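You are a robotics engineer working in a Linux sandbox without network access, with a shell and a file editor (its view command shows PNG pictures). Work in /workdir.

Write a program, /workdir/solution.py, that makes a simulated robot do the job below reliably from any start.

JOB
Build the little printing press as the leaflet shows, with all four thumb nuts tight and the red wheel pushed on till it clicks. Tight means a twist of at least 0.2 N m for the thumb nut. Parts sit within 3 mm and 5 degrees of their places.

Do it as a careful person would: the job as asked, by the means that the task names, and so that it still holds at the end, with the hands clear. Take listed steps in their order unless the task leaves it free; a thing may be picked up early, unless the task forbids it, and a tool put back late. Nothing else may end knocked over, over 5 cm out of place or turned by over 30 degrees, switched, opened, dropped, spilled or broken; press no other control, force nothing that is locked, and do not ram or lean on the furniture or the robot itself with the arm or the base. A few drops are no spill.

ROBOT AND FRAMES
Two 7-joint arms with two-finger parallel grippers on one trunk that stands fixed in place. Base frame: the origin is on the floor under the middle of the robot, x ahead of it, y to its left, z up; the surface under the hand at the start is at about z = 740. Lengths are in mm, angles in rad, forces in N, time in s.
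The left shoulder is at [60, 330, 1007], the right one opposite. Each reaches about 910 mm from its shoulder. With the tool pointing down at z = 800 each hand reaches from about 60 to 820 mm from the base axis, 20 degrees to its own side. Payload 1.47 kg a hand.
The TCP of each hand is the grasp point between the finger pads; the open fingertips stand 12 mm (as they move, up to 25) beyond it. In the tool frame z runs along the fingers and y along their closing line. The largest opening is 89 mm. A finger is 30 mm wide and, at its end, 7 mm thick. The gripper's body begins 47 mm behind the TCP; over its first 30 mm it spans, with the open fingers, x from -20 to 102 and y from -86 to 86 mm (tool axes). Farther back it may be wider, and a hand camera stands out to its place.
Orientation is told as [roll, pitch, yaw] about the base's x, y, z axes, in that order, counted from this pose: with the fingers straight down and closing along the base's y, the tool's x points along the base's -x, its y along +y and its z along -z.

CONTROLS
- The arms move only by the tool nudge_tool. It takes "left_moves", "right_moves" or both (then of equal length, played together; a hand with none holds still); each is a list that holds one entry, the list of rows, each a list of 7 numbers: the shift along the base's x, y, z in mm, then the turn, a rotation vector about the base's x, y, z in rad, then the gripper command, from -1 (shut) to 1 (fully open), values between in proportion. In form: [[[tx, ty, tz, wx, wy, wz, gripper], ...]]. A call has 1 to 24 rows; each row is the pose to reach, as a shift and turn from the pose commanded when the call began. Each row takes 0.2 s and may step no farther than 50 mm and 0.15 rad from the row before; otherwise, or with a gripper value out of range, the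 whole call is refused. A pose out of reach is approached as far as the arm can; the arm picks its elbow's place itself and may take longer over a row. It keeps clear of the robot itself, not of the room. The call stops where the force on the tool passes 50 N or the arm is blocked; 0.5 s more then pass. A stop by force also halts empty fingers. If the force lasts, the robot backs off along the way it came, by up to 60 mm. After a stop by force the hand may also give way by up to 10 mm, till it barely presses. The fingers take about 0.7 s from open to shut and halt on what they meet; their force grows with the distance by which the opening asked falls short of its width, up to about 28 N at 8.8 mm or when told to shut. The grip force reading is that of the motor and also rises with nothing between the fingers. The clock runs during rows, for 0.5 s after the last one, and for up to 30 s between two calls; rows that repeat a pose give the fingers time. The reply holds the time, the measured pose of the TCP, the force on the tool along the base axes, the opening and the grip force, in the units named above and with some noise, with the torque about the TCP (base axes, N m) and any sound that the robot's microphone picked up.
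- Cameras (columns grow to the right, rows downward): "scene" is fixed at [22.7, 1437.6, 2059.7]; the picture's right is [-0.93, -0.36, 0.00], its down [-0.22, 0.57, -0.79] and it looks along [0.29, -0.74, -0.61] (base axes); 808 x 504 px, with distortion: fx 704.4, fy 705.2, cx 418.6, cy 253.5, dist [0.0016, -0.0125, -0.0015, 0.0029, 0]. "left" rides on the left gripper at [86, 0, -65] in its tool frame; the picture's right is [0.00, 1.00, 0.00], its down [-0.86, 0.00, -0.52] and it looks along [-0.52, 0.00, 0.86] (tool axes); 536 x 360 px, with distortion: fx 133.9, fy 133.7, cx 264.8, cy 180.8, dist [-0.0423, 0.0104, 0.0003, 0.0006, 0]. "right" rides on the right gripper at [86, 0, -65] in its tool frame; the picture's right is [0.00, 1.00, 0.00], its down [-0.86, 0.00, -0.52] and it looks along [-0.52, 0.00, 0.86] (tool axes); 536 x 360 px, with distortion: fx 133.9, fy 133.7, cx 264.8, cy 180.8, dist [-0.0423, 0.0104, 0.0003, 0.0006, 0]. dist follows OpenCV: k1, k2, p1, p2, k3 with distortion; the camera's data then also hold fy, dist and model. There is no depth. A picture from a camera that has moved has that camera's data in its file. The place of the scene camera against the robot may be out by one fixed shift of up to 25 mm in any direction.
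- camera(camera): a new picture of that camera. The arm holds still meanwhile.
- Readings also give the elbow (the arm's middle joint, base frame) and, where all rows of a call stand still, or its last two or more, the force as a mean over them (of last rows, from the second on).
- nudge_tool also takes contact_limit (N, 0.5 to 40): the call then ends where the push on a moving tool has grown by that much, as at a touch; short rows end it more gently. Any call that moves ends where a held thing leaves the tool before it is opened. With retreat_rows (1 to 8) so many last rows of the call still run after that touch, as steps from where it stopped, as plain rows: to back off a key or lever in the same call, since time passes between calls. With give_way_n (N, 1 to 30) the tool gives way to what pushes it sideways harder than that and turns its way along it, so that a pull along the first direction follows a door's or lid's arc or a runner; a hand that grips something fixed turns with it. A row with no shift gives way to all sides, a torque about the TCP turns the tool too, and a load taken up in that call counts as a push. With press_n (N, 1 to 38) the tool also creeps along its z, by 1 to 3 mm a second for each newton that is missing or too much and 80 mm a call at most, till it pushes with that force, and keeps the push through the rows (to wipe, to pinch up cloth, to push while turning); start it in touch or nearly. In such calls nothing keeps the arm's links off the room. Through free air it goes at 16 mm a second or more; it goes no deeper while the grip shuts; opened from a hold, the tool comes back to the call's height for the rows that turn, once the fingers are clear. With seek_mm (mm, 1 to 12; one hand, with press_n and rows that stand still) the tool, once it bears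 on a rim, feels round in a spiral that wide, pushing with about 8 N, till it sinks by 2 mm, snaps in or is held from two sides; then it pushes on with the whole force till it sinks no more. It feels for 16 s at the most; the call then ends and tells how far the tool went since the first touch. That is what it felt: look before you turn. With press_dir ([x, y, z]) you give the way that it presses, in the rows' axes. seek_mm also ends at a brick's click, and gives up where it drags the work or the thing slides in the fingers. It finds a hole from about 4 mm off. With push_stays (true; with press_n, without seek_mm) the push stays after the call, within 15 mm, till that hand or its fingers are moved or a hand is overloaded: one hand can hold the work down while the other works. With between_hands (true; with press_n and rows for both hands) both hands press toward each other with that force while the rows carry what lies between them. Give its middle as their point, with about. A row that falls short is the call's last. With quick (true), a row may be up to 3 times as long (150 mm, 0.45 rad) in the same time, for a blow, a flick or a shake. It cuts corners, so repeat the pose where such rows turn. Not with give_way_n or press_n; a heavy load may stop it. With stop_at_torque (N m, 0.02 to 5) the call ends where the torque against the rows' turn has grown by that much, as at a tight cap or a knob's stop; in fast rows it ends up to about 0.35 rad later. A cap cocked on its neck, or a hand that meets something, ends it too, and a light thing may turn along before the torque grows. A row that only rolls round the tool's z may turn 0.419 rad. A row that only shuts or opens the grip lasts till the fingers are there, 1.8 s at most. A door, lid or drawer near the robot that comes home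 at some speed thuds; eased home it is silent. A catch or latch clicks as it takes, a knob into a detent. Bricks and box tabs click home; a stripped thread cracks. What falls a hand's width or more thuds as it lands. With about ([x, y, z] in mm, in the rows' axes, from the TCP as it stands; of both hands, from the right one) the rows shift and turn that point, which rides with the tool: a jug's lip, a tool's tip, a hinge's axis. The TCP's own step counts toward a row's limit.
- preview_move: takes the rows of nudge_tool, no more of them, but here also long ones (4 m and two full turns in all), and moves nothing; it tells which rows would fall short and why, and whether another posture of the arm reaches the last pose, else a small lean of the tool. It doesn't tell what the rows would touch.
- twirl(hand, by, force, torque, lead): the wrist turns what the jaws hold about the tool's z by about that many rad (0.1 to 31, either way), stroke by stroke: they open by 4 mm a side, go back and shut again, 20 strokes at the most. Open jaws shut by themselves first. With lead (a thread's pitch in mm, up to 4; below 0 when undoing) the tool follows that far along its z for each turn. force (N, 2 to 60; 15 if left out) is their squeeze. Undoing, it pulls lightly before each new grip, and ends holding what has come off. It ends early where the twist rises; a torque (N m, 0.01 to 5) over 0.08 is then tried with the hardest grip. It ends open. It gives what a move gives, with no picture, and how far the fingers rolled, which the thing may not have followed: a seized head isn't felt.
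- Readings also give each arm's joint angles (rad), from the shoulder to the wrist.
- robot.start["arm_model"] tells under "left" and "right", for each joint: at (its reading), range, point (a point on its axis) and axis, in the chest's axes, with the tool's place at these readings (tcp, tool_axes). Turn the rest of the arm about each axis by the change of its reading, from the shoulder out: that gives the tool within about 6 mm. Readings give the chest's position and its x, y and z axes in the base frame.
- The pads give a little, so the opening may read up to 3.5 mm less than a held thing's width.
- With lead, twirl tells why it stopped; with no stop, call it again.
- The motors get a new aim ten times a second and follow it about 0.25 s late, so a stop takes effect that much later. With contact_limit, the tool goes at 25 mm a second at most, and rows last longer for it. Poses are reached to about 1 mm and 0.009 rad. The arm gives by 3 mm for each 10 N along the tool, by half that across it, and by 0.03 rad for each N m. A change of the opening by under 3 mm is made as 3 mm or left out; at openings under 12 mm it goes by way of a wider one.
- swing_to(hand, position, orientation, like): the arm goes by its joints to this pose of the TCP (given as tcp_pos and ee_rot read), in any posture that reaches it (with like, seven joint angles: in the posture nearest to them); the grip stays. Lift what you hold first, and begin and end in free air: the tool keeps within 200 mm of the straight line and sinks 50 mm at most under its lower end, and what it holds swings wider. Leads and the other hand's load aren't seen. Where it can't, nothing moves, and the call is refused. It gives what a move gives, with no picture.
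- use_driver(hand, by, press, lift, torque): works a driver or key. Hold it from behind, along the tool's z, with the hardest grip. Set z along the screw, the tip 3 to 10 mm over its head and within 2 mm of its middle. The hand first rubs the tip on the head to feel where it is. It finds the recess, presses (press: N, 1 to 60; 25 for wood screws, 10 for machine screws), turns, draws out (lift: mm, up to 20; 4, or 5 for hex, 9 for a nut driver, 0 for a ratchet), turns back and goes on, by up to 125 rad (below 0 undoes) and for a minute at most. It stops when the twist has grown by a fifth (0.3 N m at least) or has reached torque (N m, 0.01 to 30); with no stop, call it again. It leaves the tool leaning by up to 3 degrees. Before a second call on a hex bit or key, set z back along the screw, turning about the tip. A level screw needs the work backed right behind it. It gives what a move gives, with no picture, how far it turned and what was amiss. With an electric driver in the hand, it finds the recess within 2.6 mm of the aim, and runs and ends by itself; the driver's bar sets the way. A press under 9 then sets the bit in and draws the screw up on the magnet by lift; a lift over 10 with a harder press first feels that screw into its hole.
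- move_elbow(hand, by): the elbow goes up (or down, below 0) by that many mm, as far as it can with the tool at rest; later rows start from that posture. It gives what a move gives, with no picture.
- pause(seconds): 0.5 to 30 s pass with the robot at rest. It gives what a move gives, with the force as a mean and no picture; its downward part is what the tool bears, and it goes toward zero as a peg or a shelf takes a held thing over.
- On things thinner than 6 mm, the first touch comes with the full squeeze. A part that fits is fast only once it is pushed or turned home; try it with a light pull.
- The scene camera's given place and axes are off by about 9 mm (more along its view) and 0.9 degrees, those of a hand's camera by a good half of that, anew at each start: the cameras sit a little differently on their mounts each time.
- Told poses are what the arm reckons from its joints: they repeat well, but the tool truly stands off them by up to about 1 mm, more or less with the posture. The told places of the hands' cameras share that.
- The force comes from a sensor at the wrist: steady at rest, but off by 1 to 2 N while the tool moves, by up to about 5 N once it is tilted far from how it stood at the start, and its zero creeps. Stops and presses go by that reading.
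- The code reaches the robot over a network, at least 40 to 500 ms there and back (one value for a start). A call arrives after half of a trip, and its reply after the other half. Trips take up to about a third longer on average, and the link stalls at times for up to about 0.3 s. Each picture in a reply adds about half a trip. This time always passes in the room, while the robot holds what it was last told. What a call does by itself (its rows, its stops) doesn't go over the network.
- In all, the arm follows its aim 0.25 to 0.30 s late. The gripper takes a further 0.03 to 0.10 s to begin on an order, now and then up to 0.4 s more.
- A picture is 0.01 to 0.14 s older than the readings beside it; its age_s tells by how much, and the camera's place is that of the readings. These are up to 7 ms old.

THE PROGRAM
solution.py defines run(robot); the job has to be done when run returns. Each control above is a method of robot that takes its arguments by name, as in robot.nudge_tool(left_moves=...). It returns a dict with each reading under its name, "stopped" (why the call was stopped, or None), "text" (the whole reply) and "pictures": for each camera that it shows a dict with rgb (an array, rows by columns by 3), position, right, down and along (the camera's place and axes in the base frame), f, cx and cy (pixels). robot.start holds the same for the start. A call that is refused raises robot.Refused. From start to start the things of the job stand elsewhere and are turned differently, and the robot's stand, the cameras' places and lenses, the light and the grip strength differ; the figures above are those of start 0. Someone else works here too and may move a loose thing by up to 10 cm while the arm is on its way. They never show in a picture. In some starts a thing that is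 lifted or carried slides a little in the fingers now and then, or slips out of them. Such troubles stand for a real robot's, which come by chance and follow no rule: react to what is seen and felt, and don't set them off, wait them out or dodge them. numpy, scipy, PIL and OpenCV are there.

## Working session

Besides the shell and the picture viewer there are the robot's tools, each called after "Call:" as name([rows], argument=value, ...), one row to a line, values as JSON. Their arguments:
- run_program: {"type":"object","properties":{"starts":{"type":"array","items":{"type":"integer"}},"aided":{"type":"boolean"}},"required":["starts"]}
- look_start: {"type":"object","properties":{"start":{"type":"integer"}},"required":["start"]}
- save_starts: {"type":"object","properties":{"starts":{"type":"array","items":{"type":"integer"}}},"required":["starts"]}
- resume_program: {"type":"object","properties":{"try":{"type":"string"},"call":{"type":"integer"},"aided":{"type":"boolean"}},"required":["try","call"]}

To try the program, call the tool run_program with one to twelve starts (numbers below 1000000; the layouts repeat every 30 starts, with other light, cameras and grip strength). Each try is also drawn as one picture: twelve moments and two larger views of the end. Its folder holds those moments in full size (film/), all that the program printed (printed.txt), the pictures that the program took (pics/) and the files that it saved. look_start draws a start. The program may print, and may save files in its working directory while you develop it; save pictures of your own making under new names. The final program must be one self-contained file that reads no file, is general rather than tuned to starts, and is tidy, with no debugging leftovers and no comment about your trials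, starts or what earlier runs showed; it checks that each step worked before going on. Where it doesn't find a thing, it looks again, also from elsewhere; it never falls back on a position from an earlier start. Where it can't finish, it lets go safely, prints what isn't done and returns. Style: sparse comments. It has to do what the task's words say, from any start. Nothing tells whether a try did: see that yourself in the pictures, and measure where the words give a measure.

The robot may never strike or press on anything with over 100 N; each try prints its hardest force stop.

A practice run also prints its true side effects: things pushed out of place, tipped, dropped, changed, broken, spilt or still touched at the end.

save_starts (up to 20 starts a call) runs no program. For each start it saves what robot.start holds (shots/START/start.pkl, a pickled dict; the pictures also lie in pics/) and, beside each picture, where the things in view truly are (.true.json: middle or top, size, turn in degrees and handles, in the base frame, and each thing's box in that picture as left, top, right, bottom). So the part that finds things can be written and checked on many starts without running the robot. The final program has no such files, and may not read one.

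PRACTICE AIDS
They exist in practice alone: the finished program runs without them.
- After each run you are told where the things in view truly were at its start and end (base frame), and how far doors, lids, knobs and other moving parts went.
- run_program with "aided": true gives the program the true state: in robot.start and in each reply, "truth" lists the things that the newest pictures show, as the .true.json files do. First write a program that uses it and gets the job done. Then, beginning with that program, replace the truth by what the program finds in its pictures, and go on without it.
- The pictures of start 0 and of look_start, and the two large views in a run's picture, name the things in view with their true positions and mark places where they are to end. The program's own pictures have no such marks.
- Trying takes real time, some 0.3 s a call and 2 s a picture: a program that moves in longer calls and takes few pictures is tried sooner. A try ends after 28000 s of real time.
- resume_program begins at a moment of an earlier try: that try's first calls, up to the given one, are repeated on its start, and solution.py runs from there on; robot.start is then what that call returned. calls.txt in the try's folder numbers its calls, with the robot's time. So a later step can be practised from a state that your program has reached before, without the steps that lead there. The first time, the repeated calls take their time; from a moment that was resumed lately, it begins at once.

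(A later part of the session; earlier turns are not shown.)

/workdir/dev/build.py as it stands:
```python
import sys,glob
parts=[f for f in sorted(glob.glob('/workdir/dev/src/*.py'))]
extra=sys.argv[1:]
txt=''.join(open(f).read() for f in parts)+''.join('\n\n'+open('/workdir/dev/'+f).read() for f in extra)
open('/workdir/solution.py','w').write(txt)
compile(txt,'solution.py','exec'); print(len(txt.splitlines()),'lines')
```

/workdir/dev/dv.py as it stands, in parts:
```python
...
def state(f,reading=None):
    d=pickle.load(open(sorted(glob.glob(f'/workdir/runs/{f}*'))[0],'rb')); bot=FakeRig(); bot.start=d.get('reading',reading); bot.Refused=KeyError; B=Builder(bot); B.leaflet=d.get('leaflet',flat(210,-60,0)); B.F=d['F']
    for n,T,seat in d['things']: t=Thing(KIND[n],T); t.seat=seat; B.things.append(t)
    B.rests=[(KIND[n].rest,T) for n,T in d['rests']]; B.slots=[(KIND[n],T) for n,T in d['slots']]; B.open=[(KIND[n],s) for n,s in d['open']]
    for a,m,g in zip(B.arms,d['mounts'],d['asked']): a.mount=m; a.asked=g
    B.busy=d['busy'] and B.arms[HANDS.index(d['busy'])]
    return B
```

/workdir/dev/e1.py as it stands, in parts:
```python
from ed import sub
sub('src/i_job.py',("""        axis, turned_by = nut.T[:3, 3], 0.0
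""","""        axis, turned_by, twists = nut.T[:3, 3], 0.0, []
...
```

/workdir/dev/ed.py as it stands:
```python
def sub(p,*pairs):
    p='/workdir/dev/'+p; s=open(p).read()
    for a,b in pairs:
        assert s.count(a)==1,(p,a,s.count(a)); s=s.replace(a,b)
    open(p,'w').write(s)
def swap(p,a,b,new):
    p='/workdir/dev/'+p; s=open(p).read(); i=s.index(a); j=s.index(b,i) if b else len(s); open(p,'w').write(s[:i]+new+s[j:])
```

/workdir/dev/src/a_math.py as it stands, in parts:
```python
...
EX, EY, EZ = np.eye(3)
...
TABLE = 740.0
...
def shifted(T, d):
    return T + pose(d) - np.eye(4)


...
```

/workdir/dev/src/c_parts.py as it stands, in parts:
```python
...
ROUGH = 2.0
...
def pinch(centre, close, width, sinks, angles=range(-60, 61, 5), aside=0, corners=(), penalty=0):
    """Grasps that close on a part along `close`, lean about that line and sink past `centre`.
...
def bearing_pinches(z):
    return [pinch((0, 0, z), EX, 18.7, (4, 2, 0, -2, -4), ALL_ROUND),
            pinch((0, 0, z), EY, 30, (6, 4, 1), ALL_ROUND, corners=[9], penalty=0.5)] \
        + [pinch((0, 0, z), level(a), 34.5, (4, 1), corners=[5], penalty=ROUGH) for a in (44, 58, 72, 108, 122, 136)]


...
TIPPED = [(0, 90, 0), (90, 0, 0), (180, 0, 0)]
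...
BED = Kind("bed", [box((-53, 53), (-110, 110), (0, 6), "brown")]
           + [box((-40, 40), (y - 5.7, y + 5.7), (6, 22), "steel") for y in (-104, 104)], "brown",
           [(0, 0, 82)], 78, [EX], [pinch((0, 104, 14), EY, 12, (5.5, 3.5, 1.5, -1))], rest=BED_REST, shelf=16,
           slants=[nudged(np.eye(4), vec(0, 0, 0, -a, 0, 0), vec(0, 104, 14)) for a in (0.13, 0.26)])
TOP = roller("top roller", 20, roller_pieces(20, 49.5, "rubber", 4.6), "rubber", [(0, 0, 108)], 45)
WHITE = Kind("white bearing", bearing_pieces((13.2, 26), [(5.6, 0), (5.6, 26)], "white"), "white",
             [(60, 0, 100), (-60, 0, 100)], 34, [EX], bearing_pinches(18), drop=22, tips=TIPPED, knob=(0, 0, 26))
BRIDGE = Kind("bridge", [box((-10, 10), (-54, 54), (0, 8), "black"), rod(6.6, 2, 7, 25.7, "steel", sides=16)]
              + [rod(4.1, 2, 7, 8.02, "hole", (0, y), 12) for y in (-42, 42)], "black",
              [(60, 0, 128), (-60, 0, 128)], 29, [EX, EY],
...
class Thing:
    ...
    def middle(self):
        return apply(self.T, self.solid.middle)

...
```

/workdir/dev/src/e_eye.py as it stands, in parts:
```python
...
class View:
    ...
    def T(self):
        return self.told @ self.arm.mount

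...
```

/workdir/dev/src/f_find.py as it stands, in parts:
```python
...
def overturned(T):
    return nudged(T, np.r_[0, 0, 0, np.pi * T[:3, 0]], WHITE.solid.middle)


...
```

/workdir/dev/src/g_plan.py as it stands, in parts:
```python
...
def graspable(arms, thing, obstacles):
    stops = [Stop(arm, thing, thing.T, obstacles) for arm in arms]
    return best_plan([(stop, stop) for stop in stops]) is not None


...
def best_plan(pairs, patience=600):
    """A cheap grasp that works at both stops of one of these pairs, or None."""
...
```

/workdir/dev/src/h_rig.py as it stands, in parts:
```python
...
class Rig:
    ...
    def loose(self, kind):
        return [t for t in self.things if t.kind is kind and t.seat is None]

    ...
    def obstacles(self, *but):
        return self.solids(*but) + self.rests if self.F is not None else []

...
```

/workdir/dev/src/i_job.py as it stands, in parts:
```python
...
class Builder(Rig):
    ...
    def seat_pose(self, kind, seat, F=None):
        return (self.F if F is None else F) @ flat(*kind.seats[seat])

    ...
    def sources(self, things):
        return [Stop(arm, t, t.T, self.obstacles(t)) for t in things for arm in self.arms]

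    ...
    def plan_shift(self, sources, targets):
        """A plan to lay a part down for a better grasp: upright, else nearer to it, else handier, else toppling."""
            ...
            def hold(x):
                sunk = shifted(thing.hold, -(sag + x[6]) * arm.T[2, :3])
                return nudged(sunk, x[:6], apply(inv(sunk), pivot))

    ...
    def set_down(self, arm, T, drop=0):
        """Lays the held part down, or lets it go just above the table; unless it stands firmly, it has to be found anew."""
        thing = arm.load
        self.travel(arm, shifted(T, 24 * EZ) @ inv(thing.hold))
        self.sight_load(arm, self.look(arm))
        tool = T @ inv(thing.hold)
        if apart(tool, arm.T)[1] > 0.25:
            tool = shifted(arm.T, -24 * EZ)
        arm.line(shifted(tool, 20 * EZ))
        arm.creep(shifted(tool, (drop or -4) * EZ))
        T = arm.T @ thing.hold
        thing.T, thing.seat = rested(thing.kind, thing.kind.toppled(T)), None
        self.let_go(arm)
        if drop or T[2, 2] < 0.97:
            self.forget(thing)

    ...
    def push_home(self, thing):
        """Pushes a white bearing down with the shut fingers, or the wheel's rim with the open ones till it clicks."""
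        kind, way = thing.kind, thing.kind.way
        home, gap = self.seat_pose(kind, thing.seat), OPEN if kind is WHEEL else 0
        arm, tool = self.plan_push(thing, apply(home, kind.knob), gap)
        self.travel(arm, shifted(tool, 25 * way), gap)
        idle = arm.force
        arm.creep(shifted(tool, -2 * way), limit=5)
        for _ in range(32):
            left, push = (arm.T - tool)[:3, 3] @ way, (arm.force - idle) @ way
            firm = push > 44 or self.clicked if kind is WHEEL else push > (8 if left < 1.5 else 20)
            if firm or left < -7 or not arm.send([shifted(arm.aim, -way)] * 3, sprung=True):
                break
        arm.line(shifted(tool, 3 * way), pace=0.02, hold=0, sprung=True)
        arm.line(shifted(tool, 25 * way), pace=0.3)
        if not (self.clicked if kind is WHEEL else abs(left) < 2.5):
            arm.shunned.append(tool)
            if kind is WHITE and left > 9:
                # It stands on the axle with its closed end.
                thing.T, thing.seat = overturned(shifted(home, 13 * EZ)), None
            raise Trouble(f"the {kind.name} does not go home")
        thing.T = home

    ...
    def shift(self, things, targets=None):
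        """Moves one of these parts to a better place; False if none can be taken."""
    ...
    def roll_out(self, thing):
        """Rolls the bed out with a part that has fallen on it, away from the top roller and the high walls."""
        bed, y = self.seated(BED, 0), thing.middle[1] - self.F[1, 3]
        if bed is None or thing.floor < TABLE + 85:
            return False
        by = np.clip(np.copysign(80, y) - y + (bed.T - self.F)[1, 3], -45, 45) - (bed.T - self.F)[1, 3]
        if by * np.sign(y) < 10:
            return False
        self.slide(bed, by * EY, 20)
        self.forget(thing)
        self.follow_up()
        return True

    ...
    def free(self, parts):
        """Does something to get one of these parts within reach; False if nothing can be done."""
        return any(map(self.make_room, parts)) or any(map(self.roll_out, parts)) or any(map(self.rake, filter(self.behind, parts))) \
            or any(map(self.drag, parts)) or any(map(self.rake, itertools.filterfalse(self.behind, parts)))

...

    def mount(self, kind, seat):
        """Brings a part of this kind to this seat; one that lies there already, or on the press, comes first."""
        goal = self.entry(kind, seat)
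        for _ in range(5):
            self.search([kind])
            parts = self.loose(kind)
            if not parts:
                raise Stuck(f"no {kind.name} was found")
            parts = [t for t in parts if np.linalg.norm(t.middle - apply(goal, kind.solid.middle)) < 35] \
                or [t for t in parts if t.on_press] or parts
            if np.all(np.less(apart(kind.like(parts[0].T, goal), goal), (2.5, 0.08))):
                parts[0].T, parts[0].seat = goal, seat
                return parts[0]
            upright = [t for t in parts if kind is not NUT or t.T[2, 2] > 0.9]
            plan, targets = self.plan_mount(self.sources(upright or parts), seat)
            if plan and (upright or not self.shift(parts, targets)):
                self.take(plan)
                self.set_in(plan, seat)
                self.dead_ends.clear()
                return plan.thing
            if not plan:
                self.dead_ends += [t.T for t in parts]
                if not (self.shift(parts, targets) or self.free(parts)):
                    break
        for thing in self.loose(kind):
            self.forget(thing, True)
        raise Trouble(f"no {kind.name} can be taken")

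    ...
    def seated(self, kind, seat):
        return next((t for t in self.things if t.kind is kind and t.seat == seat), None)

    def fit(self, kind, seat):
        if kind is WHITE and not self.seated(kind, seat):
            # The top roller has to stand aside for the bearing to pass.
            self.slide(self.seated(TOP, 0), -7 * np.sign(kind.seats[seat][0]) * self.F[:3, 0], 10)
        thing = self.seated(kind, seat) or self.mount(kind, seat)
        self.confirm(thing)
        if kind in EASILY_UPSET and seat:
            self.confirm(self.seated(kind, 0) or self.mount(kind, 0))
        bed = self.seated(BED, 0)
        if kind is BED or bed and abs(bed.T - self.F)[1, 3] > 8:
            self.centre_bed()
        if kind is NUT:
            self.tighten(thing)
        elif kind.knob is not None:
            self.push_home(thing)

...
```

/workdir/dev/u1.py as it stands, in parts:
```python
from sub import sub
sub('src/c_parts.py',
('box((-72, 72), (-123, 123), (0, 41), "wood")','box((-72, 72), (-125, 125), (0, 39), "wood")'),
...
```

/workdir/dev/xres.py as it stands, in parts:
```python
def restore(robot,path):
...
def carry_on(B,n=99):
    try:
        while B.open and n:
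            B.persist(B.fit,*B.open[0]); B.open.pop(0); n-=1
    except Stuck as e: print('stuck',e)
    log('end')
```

```bash
cd /workdir/runs; awk '/DROP/{p=1} p' 047_start1137/log.txt | grep -v -E "swing|frame|load|examine" | cut -c1-150 | head -150; for s in 1100 1143 1126 1114 1111; do grep -E "DROP|TRUE|!!" 047_start$s/log.txt | cut -c1-130; echo; done
```

```text
 594   1422 DROP white bearing@[617. -96. 910.]
 594   1422 forget white bearing@[617. -96. 910.]
 594   1422 search_near [617. -96.]
 601   1434   near [617. -96.] ['white bearing@[628. -20. 841.] lie0 truth-est [-1.3 -0.9  7.1]'] missing []
 601   1434 TRUE [([627.0, -21.0, 848.0], 149), ([710.0, -100.0, 853.0], 1)]
 601   1434 slide top roller@[ 645. -101.  848.] 10
 601   1434   take <right top roller@[ 645. -101.  848.] w40 gap64 d64 [ -0.  -0. 180.]->[ -0.  -0. 180.]> 0
 604   1454     creep [ 0.1  0.2 -0. ] [0.1 0.  0.3] 
 605   1456     held gap 40.0 truth-est [ 1.   0.4 -0. ]
 611   1468   slid [  0.8  -0.7 108. ] truth-est [ 0.3  0.9 -0. ]
 611   1468 mount white bearing 1
 611   1468   take <right white bearing@[628. -20. 841.] w18.7 gap29 d14 [   0.   -0. -117.]->[ -0.  -0. -90.]>
 615   1479     creep [ 0.2 -0.1 -0.1] [ 0.  -0.1  0. ] 
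 617   1482     held gap 19.2 truth-est [-1.6 -3.5 36.1]
 617   1482   set_in <right white bearing@[628. -20. 841.] w18.7 gap29 d14 [  -0.   -0. -116.]->[ -0.  -0. -90.]> 1
 623   1493     creep [ 0.   0.  -0.3] [-0.1  0.2  0.1] 
 626   1497 gauge [ 0.1  0.2 11.8] 0.59 2.5 truth-est [ 0.1 -2.9 18. ]
 626   1497 push_home white bearing@[ 590. -100.  853.]
 626   1497   push right [   0.    5. -180.]
 629   1504   creep [ 0.5  0.8 26. ] [ 0.  -0.1  0.8] STOP
 646   1529   !! Trouble the white bearing does not go home
 646   1529 slide top roller@[ 651. -101.  848.] 10
 646   1529   take <right top roller@[ 651. -101.  848.] w40 gap64 d64 [ -0.  -0. 180.]->[ -0.  -0. 180.]> 0
 650   1539     creep [ 0.2  0.1 -0.4] [ 0.   0.1 -0.1] 
 651   1542     held gap 40.0 truth-est [ 0.3  0.9 -0. ]
 655   1549   slid [  1.4  -0.5 108. ] truth-est [-0.3  0.7 -0. ]
 655   1549 mount white bearing 1
 655   1549   shift
 655   1549   make_room white bearing@[ 590. -100.  866.]
 655   1549   slide bed@[649. -99. 833.] 20
 655   1549     take <left bed@[649. -99. 833.] w12 gap36 d36 [-0. -0. -0.]->[-0. -0. -0.]> 0
 659   1564       creep [ 0.6 -0.1 -0.4] [-0.3  0.   0.7] 
 660   1565       held gap 12.0 truth-est [ 1.7  0.3 -0. ]
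 664   1579     slid [-0.4 45.3 82. ] truth-est [ 1.5  0.9 -0. ]
 664   1579   forget white bearing@[ 590. -100.  866.]
 664   1579   search_near [ 590. -100.]
 672   1595     near [ 590. -100.] [] missing ['white bearing']
 672   1595   rolled out
 672   1595   search
 698   1655     search_near [ 589. -104.]
 707   1683       near [ 589. -104.] [] missing ['white bearing']
 732   1740     search_near [585. -99.]
 741   1764       near [585. -99.] ['thumb nut@[ 469. -114.  747.] lie0 truth-est [ 0.2  0.4 -0.5]'] missing ['white bearing']
 741   1764     search_near [240. 130.]
 751   1797       near [240. 130.] [] missing ['white bearing']
 751   1797     search_near [ 240. -130.]
 761   1821       near [ 240. -130.] [] missing ['white bearing']
 825   1945     search_near [ 589. -104.]
 831   1968       near [ 589. -104.] [] missing ['white bearing']
 831   1968     searched False
 831   1968   !! Stuck no white bearing was found
 831   1968 FAILED white bearing no white bearing was found
 832   1983 end; cpu 227 MB 422
  80    190 DROP drive roller@[653. -27. 918.]
  89    203 TRUE [([654.0, -27.0, 798.0], 90)]
 122    298 DROP guide roller@[623. -70. 913.]
 131    312 TRUE [([659.0, -30.0, 805.0], 108), ([701.0, 297.0, 757.0], 90)]
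 215    513 DROP white bearing@[ 680. -101.  909.]
 222    525 TRUE [([684.0, -154.0, 837.0], 90), ([516.0, -169.0, 753.0], 0)]
 361    849 DROP bridge@[ 671. -129.  918.]
 368    861 TRUE [([670.0, -154.0, 861.0], 24), ([364.0, -340.0, 753.0], 0)]
 410    977 DROP thumb nut@[641. -49. 915.]
 417    988 TRUE [([431.0, -6.0, 747.0], 0), ([539.0, 107.0, 747.0], 0), ([526.0, -67.0, 747.0], 0), ([641.0, -50.0, 836.0], 0)]

 114    289 DROP drive roller@[ 565. -132.  920.]
 121    304 TRUE [([452.0, -140.0, 758.0], 90)]
 148    381 DROP guide roller@[ 601. -103.  915.]
 156    397 TRUE [([682.0, 251.0, 757.0], 90), ([636.0, -52.0, 812.0], 114)]
 286    702 DROP white bearing@[598. -25. 913.]
 293    712 TRUE [([710.0, -100.0, 853.0], 1), ([606.0, -20.0, 841.0], 180)]
 429   1018 DROP bridge@[615. -83. 921.]
 439   1036 TRUE [([627.0, -49.0, 862.0], 24), ([710.0, -99.0, 881.0], 0)]
 490   1176 DROP thumb nut@[651. -27. 919.]
 499   1190 TRUE [([370.0, 81.0, 747.0], 0), ([484.0, 28.0, 747.0], 0), ([416.0, -138.0, 747.0], 0), ([650.0, -28.0, 836.0], 0)]

  56    137     !! Trouble the thumb nut lies otherwise
 151    353   !! Trouble the guide roller lies otherwise
 151    353 !! the guide roller lies otherwise
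 257    598 DROP white bearing@[617.  81. 912.]
 265    613 TRUE [([710.0, 100.0, 853.0], 0), ([649.0, 27.0, 837.0], 90)]
 350    819 DROP bridge@[681.  27. 920.]
 357    830 TRUE [([651.0, 32.0, 851.0], 11), ([560.0, -378.0, 753.0], 0)]
 438   1064 DROP thumb nut@[601.  12. 918.]
 445   1076 TRUE [([508.0, 106.0, 747.0], 0), ([600.0, 11.0, 835.0], 0), ([760.0, 504.0, 747.0], 0), ([511.0, 413.0, 747.0], 0)]

 116    275 DROP guide roller@[654. -20. 912.]
 123    285 TRUE [([685.0, -73.0, 804.0], 73), ([609.0, 374.0, 757.0], 90)]
 202    476 DROP top roller@[667.  -1. 922.]
 211    490 TRUE [([622.0, 12.0, 848.0], 90)]
 292    718 DROP white bearing@[646. -35. 907.]
 299    730 TRUE [([636.0, -77.0, 837.0], 90), ([539.0, -257.0, 753.0], 0)]
 471   1116 DROP bridge@[623. -29. 921.]
 478   1126 TRUE [([626.0, -48.0, 862.0], 25), ([710.0, 1.0, 881.0], 0)]
 544   1328 DROP thumb nut@[623.  66. 913.]
 553   1341 TRUE [([783.0, 424.0, 747.0], 0), ([519.0, 55.0, 747.0], 0), ([502.0, 248.0, 747.0], 0), ([609.0, 74.0, 836.0], 180)]

  40     90   !! Trouble the guide roller slipped
  56    134     !! Trouble the guide roller slipped
 131    335     !! Trouble the white bearing lies otherwise
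 227    561 DROP guide roller@[ 590. -112.  913.]
 243    592 TRUE [([441.0, -41.0, 749.0], 90), ([651.0, -70.0, 813.0], 90)]
 291    702 DROP top roller@[639. -54. 916.]
 298    713 TRUE [([671.0, -96.0, 848.0], 90)]
 329    802 DROP white bearing@[ 568. -141.  909.]
 345    834 TRUE [([447.0, -394.0, 749.0], 90), ([517.0, -457.0, 753.0], 0)]
 454   1078 DROP bridge@[617. -96. 919.]
 461   1090 TRUE [([710.0, -150.0, 881.0], 0), ([617.0, -78.0, 841.0], 0)]
 491   1182 DROP thumb nut@[627. -69. 915.]
 500   1196 TRUE [([430.0, 0.0, 747.0], 0), ([518.0, -132.0, 747.0], 0), ([628.0, -69.0, 836.0], 0), ([466.0, 255.0, 747.0], 0)]
```

```bash
cd /workdir/dev; export OMP_NUM_THREADS=1 OPENBLAS_NUM_THREADS=1; python - <<'E'
from ed import *
sub('src/c_parts.py',("""             [(60, 0, 100), (-60, 0, 100)], 34, [EX], bearing_pinches(18), drop=22, tips=TIPPED, knob=(0, 0, 26))""",
"""             [(60, 0, 100), (-60, 0, 100)], 34, [EX],
             bearing_pinches(18) + [pinch((0, 0, 5), EX, 18.7, (3, 1), range(120, 241, 10), penalty=2 * ROUGH)],
             drop=22, tips=TIPPED, knob=(0, 0, 26))"""))
sub('src/i_job.py',("""        if drop or T[2, 2] < 0.97:
""","""        if drop or T[2, 2] < 0.97 or Thing(thing.kind, thing.origin).on_press:
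"""),
("overturned(shifted(home, 13 * EZ)), None","overturned(shifted(home, left * EZ)), None"),
("""        bed, y = self.seated(BED, 0), thing.middle[1] - self.F[1, 3]
        if bed is None or thing.floor < TABLE + 85:
""","""        bed, (x, y, _) = self.seated(BED, 0), thing.middle - self.F[:3, 3]
        if bed is None or thing.floor < TABLE + 85 or abs(x) > 53:
"""),
('''    def mount(self, kind, seat):
''','''    def clear_press(self, kind):
        """Lays parts of this kind that have fallen on the press back on the table, as far as that can be done."""
        for _ in range(4):
            fallen = [t for t in self.loose(kind) if t.on_press]
            if not (self.shift(fallen) or self.free(fallen)):
                return

    def mount(self, kind, seat):
'''),
("""            # The top roller has to stand aside""","""            self.clear_press(kind)
            # The top roller has to stand aside"""))
E
cat > t_d12.py <<'E'
from dv import *
B=state('047_start1137/state_0646')
for t in B.loose(WHITE):
  T0=t.T
  for h in (0,5):
    t.T=shifted(T0,h*EZ); print(t.middle,t.T[2,2],graspable(B.arms,t,B.obstacles(t)))
    src=[s for s in B.sources([t]) if best_plan([(s,s)])]; p=src and B.plan_shift(src,None); print(p and (p.arm.hand,p.hold[:3,3],p.goal[:3,3],p.goal[2,:3],p.drop))
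B=state('047_start1098/state_0377')
for t in B.loose(WHITE):
    print(t.middle,t.T[2,2],graspable(B.arms,t,B.obstacles(t)))
    src=[s for s in B.sources([t]) if best_plan([(s,s)])]; p=src and B.plan_shift(src,None); print(p and (p.arm.hand,p.hold[:3,3],p.goal[:3,3],p.goal[2,:3],p.drop))
E
python t_d12.py; cat xres.py
```

```text
def restore(robot,path):
    d=pickle.load(open(path,'rb')); K={k.name:k for k in KINDS}
    class Fake: start=d['reading']
    B=Builder(Fake); B.robot=robot; B.reading.update(robot.start); B.leaflet=d['leaflet']; B.F=d['F']; X['rig']=B; X['calls']=int(path[-8:-4])
    for n,T,seat in d['things']: t=Thing(K[n],T); t.seat=seat; B.things.append(t)
    B.rests=[(K[n].rest,T) for n,T in d['rests']]; B.slots=[(K[n],T) for n,T in d['slots']]; B.open=[(K[n],s) for n,s in d['open']]
    for a,m,g in zip(B.arms,d['mounts'],d['asked']): a.mount=m; a.asked=g
    B.busy=d['busy'] and B.arms[HANDS.index(d['busy'])]
    return B
def carry_on(B,n=99):
    try:
        while B.open and n:
            B.persist(B.fit,*B.open[0]); B.open.pop(0); n-=1
    except Stuck as e: print('stuck',e)
    log('end')Traceback (most recent call last):
  File "/workdir/dev/t_d12.py", line 2, in <module>
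    B=state('047_start1137/state_0646')
  File "/workdir/dev/dv.py", line 50, in state
    d=pickle.load(open(sorted(glob.glob(f'/workdir/runs/{f}*'))[0],'rb')); bot=FakeRig(); bot.start=d.get('reading',reading); bot.Refused=KeyError; B=Builder(bot); B.leaflet=d.get('leaflet',flat(210,-60,0)); B.F=d['F']
                       ~~~~~~~~~~~~~~~~~~~~~~~~~~~~~~~~~~~~~~~~^^^
IndexError: list index out of range
```

```bash
cd /workdir/dev; export OMP_NUM_THREADS=1 OPENBLAS_NUM_THREADS=1; ls ../runs/047_start1137/state_0[56]* ../runs/047_start1098/state_03*; sed -n '644,648p' ../runs/047_start1137/calls.txt | cut -c1-200; cat > t_d12.py <<'E'
from dv import *
B=state('047_start1137/state_0601'); 
for t in B.loose(WHITE):
  for h in (13,18):
    t.T=overturned(shifted(B.seat_pose(WHITE,1),h*EZ)); print(t.middle,t.T[2,2],graspable(B.arms,t,B.obstacles(t)))
    src=[s for s in B.sources([t]) if best_plan([(s,s)])]; p=src and B.plan_shift(src,None); print(p and (p.arm.hand,p.hold[:3,3],p.goal[:3,3],p.goal[2,:3],p.drop))
B=state('047_start1098/state_0377')
for t in B.loose(WHITE):
    print(t.middle,t.T[2,2],graspable(B.arms,t,B.obstacles(t)))
    src=[s for s in B.sources([t]) if best_plan([(s,s)])]; p=src and B.plan_shift(src,None); print(p and (p.arm.hand,p.hold[:3,3],p.goal[:3,3],p.goal[2,:3],p.drop))
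E
python t_d12.py
```

```text
../runs/047_start1098/state_0305.pkl
../runs/047_start1098/state_0322.pkl
../runs/047_start1098/state_0377.pkl
../runs/047_start1137/state_0517.pkl
../runs/047_start1137/state_0548.pkl
../runs/047_start1137/state_0601.pkl
644 1525.1 s nudge_tool
645 1527.5 s nudge_tool
646 1528.8 s nudge_tool
647 1530.6 s nudge_tool
648 1532.2 s nudge_tool
[ 589.85 -100.07  866.05] -0.999999727452904 True
('left', array([  0.  ,  12.05, -15.87]), array([370.  ,  62.79, 755.  ]), array([0., 1., 0.]), np.float64(8.0))
[ 589.85 -100.07  871.05] -0.999999727452904 True
('right', array([  0.  , -15.49, -13.46]), array([370.  ,  62.79, 755.  ]), array([ 0., -1.,  0.]), np.float64(0.0))
[633.03  38.39 840.89] 0.9999999863381044 True
('left', array([-15.79,  -5.13,  34.6 ]), array([ 430.  , -209.43,  740.  ]), array([0., 0., 1.]), np.float64(0.0))
```

```bash
cd /workdir/dev; cat > x8.py <<'E'
def run(robot):
    if robot.start['time_s']>1400:
        B=restore(robot,'/workdir/runs/047_start1137/state_0601.pkl'); X['calls']=646
        B.loose(WHITE)[0].T=overturned(shifted(B.seat_pose(WHITE,1),18*EZ)); B.seated(TOP,0).T=shifted(B.seat_pose(TOP,0),EX); B.busy=B.arms[1]; B.arms[1].asked=0.0
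    else:
        B=restore(robot,'/workdir/runs/047_start1098/state_0377.pkl')
    carry_on(B,1)
E
python build.py xlog.py xres.py x8.py
```

```text
2354 lines
```

Call:
resume_program(try="047_start1137", call=646, aided=true)

```text
start 1137: the program ran to its end; ended at 1728 s after 86 calls; force stops 0; side effects: none; picture: runs/048_start1137/film.png
truly, at the start (base frame, mm): bronze bearing middle [535.0, -93.0, 750.0], turned 49.0 degrees; white bearing middle [460.0, -436.0, 753.0], turned 123.0 degrees; black bridge middle [459.0, -15.0, 753.0], turned -150.0 degrees; bronze bearing middle [622.0, -288.0, 750.0], turned 117.0 degrees; white bearing middle [725.0, -286.0, 753.0], turned 133.0 degrees; black bridge middle [444.0, -277.0, 753.0], turned 11.0 degrees; drive roller middle [616.0, 148.0, 766.0], turned -116.0 degrees; dark top roller middle [662.0, 210.0, 768.0], turned -116.0 degrees; orange guide roller middle [691.0, 270.0, 757.0], turned -116.0 degrees; orange guide roller middle [713.0, 315.0, 757.0], turned -116.0 degrees; brown press bed middle [729.0, -450.0, 767.0], turned -46.0 degrees; thumb nut middle [469.0, -114.0, 747.0], turned -43.0 degrees; thumb nut middle [412.0, -133.0, 747.0], turned -112.0 degrees; thumb nut middle [554.0, 53.0, 747.0], turned 0.0 degrees; thumb nut middle [541.0, 257.0, 747.0], turned 105.0 degrees; red hand wheel middle [765.0, 11.0, 798.0], turned -79.0 degrees
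truly, at the end (base frame, mm): white bearing middle [590.0, -100.0, 853.0], turned -90.0 degrees; black bridge middle [459.0, -15.0, 753.0], turned -150.0 degrees; black bridge middle [444.0, -277.0, 753.0], turned 11.0 degrees; dark top roller middle [651.0, -100.0, 848.0], turned 90.0 degrees; orange guide roller middle [651.0, -180.0, 813.0], turned 90.0 degrees; orange guide roller middle [649.0, -20.0, 813.0], turned 90.0 degrees; brown press bed middle [651.0, -101.0, 833.0], turned 90.0 degrees; thumb nut middle [469.0, -114.0, 747.0], turned -43.0 degrees; thumb nut middle [412.0, -133.0, 747.0], turned -112.0 degrees; thumb nut middle [554.0, 53.0, 747.0], turned 0.0 degrees; thumb nut middle [541.0, 257.0, 747.0], turned 105.0 degrees; red hand wheel middle [765.0, 11.0, 798.0], turned -79.0 degrees; wheel rest middle [764.0, 10.0, 755.0], turned -79.0 degrees; bed rest middle [687.0, -403.0, 748.0], turned -69.0 degrees; roller rest middle [668.0, 222.0, 748.0], turned -116.0 degrees; leaflet middle [963.0, -116.0, 873.0], turned -88.0 degrees
```

Call:
resume_program(try="047_start1098", call=377, aided=true)

```text
start 1098: the program ran to its end; ended at 1067 s after 64 calls; force stops 0; side effects: none; picture: runs/049_start1098/film.png
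truly, at the start (base frame, mm): bronze bearing middle [606.0, -217.0, 750.0], turned -6.0 degrees; white bearing middle [454.0, -167.0, 753.0], turned 45.0 degrees; black bridge middle [793.0, -91.0, 753.0], turned -34.0 degrees; bronze bearing middle [506.0, -374.0, 750.0], turned 140.0 degrees; white bearing middle [485.0, -243.0, 753.0], turned 58.0 degrees; black bridge middle [471.0, -82.0, 753.0], turned 123.0 degrees; drive roller middle [662.0, 198.0, 766.0], turned -91.0 degrees; dark top roller middle [677.0, 273.0, 768.0], turned -91.0 degrees; orange guide roller middle [679.0, 340.0, 757.0], turned -91.0 degrees; orange guide roller middle [680.0, 390.0, 757.0], turned -91.0 degrees; brown press bed middle [750.0, -342.0, 767.0], turned 73.0 degrees; thumb nut middle [769.0, -3.0, 747.0], turned 40.0 degrees; thumb nut middle [464.0, 96.0, 747.0], turned -120.0 degrees; thumb nut middle [504.0, 417.0, 747.0], turned -116.0 degrees; red hand wheel middle [804.0, 208.0, 798.0], turned -90.0 degrees; roller rest middle [678.0, 288.0, 748.0], turned -91.0 degrees
truly, at the end (base frame, mm): bronze bearing middle [590.0, 0.0, 801.0], turned 90.0 degrees; white bearing middle [710.0, 0.0, 853.0], turned 90.0 degrees; black bridge middle [430.0, 240.0, 753.0], turned -90.0 degrees; white bearing middle [590.0, 0.0, 853.0], turned -90.0 degrees; black bridge middle [471.0, -82.0, 753.0], turned 123.0 degrees; drive roller middle [637.0, 0.0, 804.0], turned -90.0 degrees; dark top roller middle [650.0, 0.0, 848.0], turned 90.0 degrees; orange guide roller middle [650.0, -80.0, 813.0], turned -90.0 degrees; orange guide roller middle [650.0, 80.0, 813.0], turned -90.0 degrees; brown press bed middle [650.0, -1.0, 833.0], turned 91.0 degrees; thumb nut middle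 [370.0, -120.0, 747.0], turned -109.0 degrees; thumb nut middle [464.0, 96.0, 747.0], turned -120.0 degrees; thumb nut middle [371.0, 30.0, 747.0], turned -5.0 degrees; red hand wheel middle [804.0, 208.0, 798.0], turned -90.0 degrees; wheel rest middle [803.0, 208.0, 755.0], turned -90.0 degrees; roller rest middle [678.0, 288.0, 748.0], turned -91.0 degrees
```

```bash
cd /workdir/runs; ls -d 04[89]*; for d in 048* 049*; do echo == $d; grep -v -E "swing|frame" $d/log.txt | cut -c1-150 | head -70; done
```

```text
048_start1137
049_start1098
== 048_start1137
 646   1529 shift
 646   1529   take <left white bearing@[ 590. -100.  871.] w18.7 gap43 d0 [-40.   0. -90.]->[-50.   0.  90.]>
 653   1544     examine 0.19 [ -5.3  -5.5   0.   -0.    0.  -12.8] truth-est [2.4 3.6 0.9]
 653   1544     !! Trouble the white bearing lies otherwise
 653   1544 shift
 653   1544   take <left white bearing@[ 585. -106.  871.] w18.7 gap29 d8 [ -29.    7. -103.]->[-60.   0.  90.]>
 656   1548     examine 0.09 [ 2.3  5.4  0.   0.  -0.  -7.9] truth-est [ 0.1 -1.8  0.9]
 656   1548     !! Trouble the white bearing lies otherwise
 656   1548 shift
 656   1548   take <left white bearing@[ 587. -100.  871.] w18.7 gap29 d8 [ -28.   11. -111.]->[-60.   0.  90.]>
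 658   1551     examine 0.14 [-2.3  1.8  0.   0.   0.  10.7] truth-est [ 2.5 -3.6  0.9]
 658   1551     !! Trouble the white bearing lies otherwise
 658   1551 shift
 658   1551   take <right white bearing@[585. -98. 871.] w18.7 gap43 d0 [39. -7. 80.]->[-50.   0.  90.]>
 664   1568     examine 0.18 [ 0.5 -0.5  0.1  0.   0.  -4.4] truth-est [ 2.  -3.   0.8]
 666   1576     creep [ 0.3 -0.2 -0. ] [0.1 0.2 0.3] 
 668   1578     !! Trouble the hand was held up
 669   1580 shift
 669   1580   take <left white bearing@[585. -99. 871.] w18.7 gap43 d8 [ -29.    8. -104.]->[-60.   0.  90.]>
 676   1600     examine 0.32 [ 5.5  0.5 -0.   0.   0.  11.2] truth-est [ 0.5 -3.6 -0.2]
 676   1600     !! Trouble the white bearing lies otherwise
 676   1600 shift
 676   1600   take <left white bearing@[591. -98. 871.] w18.7 gap43 d0 [-40.   2. -93.]->[-50.   0.  90.]>
 678   1603     examine 0.31 [ 1.  -4.8 -0.   0.   0.   6.8] truth-est [-0.5  1.2 -0.2]
 680   1613     creep [-0.2  0.2 -0.3] [-0.2  0.   0.4] 
 682   1617     held gap 19.2 truth-est [ 0.5  1.2 27.8]
 682   1617   set_down left 0.0
 685   1628     load 0.41 [-0.6  0.2 -0.1 -0.  -0.   0. ] truth-est [ 1.1 -1.7  0.9]
 687   1632     creep [0.  0.9 8.6] [0.4 0.3 1. ] STOP
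 689   1636     forget white bearing@[370.  51. 760.]
 689   1636   search_near [370.  51.]
 698   1650     near [370.  51.] ['bridge@[459. -15. 753.] lie0 truth-est [-0.3  0.1  0.4]', 'white bearing@[372.  59. 753.] lie0 truth-est [-0.6  0.9
 698   1650 shift
 698   1650 slide top roller@[ 651. -100.  848.] 10
 698   1650   take <right top roller@[ 651. -100.  848.] w40 gap64 d64 [ -0.  -0. 180.]->[ -0.  -0. 180.]> 0
 704   1669     creep [ 0.3 -0.3 -0.2] [0.  0.  0.2] 
 705   1671     held gap 40.0 truth-est [ 0.1  0.1 -0. ]
 709   1678   slid [  1.3   0.2 108. ] truth-est [-0.2  0.  -0. ]
 709   1678 mount white bearing 1
 709   1678   take <right white bearing@[372.  59. 753.] w18.7 gap43 d19 [ -0.   0. -89.]->[ -0.  -0. -90.]>
 712   1685     examine 0.52 [-0.5  0.8 -0.3  0.   0.  -0.1] truth-est [-0.1  0.1  0.2]
 713   1691     creep [ 0.7 -0.4 -0.4] [-0.1  0.2  0.1] 
 715   1694     held gap 18.8 truth-est [-0.1  0.1 28.2]
 715   1694   set_in <right white bearing@[371.  60. 753.] w18.7 gap43 d19 [ -0.   0. -89.]->[ -0.  -0. -90.]> 1
 718   1700     load 0.58 [ 0.1 -0.3  1.   0.  -0.2 -0. ] truth-est [-0.1 -0.3 -1.1]
 721   1706     creep [-0.   0.3 -0.1] [ 0.   0.2 -0.1] 
 724   1710 gauge [-0.1  0.1 -0.5] 0.69 2.5 truth-est [ 0.1  0.1 -0. ]
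 724   1710 push_home white bearing@[ 590. -100.  853.]
 724   1710   push right [   0.    5. -180.]
 727   1719   creep [-0.  -0.   2.5] [-1.3 -0.5  3.8] 
 732   1728   pushed
 732   1728 end
== 049_start1098
 377    927 shift
 377    927   take <left white bearing@[633.  38. 841.] w34.5 gap44 d0 [-44.  10.  77.]->[-43. -14. 108.]>
 383    939     examine 0.6 [ 0.2 -0.  -0.1 -0.   0.   0.2] truth-est [-0.3 -0.4  0.2]
 384    945     creep [-0.3  0.3 -0.2] [0.2 0.1 0.2] 
 386    949     held gap 34.3 truth-est [ 0.7 -0.4 28.2]
 386    949   set_down left 0.0
 389    955     load 0.71 [-0.6  0.2  0.2 -0.   0.   0. ] truth-est [-0.  -0.8  0.6]
 391    959     creep [-0.2 -0.6  3.4] [-0.2  0.   0.5] STOP
 393    963     forget white bearing@[ 430. -210.  753.]
 393    963   search_near [ 430. -210.]
 402    980     near [ 430. -210.] ['thumb nut@[ 370. -119.  748.] lie0 truth-est [-0.4 -1.  -0.5]', 'white bearing@[ 430. -210.  753.] lie0 truth-est
 402    980 shift
 402    980 slide top roller@[645.   0. 848.] 10
 402    980   take <left top roller@[645.   0. 848.] w40 gap64 d64 [-0.  0. -0.]->[-0.  0. -0.]> 0
 408    998     creep [0.  0.1 0. ] [-0.2  0.1  0.2] 
 409    999     held gap 39.9 truth-est [ 0.8 -0.3  0. ]
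 415   1012   slid [  1.1  -0.6 108. ] truth-est [-1.  0.  0.]
 415   1012 mount white bearing 1
 415   1012   take <left white bearing@[ 430. -210.  753.] w18.7 gap43 d19 [   0.    0. -179.]->[ -0.   0. -90.]>
 419   1021     examine 0.34 [-0.2 -0.  -0.  -0.  -0.  -0.3] truth-est [0.2 0.  0.2]
 420   1027     creep [ 0.  -0.5  0.2] [ 0.2  0.2 -0.1] 
 422   1030     held gap 18.9 truth-est [ 0.2  0.  28.2]
 422   1030   set_in <left white bearing@[ 430. -210.  753.] w18.7 gap43 d19 [  -0.    0. -179.]->[ -0.   0. -90.]> 1
 425   1038     load 0.73 [-0.4 -0.2 -0.2  0.   0.  -0. ] truth-est [0.1 0.5 0.5]
 428   1043     creep [-0.3 -0.6 -0.2] [ 0.5 -0.4  0. ] 
 431   1047 gauge [-0.2  0.  -0.6] 0.63 2.3 truth-est [ 0.1 -0.6 -0. ]
 431   1047 push_home white bearing@[590.   1. 853.]
 431   1047   push left [   0.    5. -180.]
 434   1056   creep [0.2 0.3 1.7] [-0.4  0.   2.9] 
 441   1067   pushed
 441   1067 end
```

```bash
cd /workdir/dev; python build.py xlog.py; df -h /workdir | tail -1; du -sh /workdir/runs
```

```text
2328 lines
/dev/vda        252G   14G   68G  17% /
13G	/workdir/runs
```

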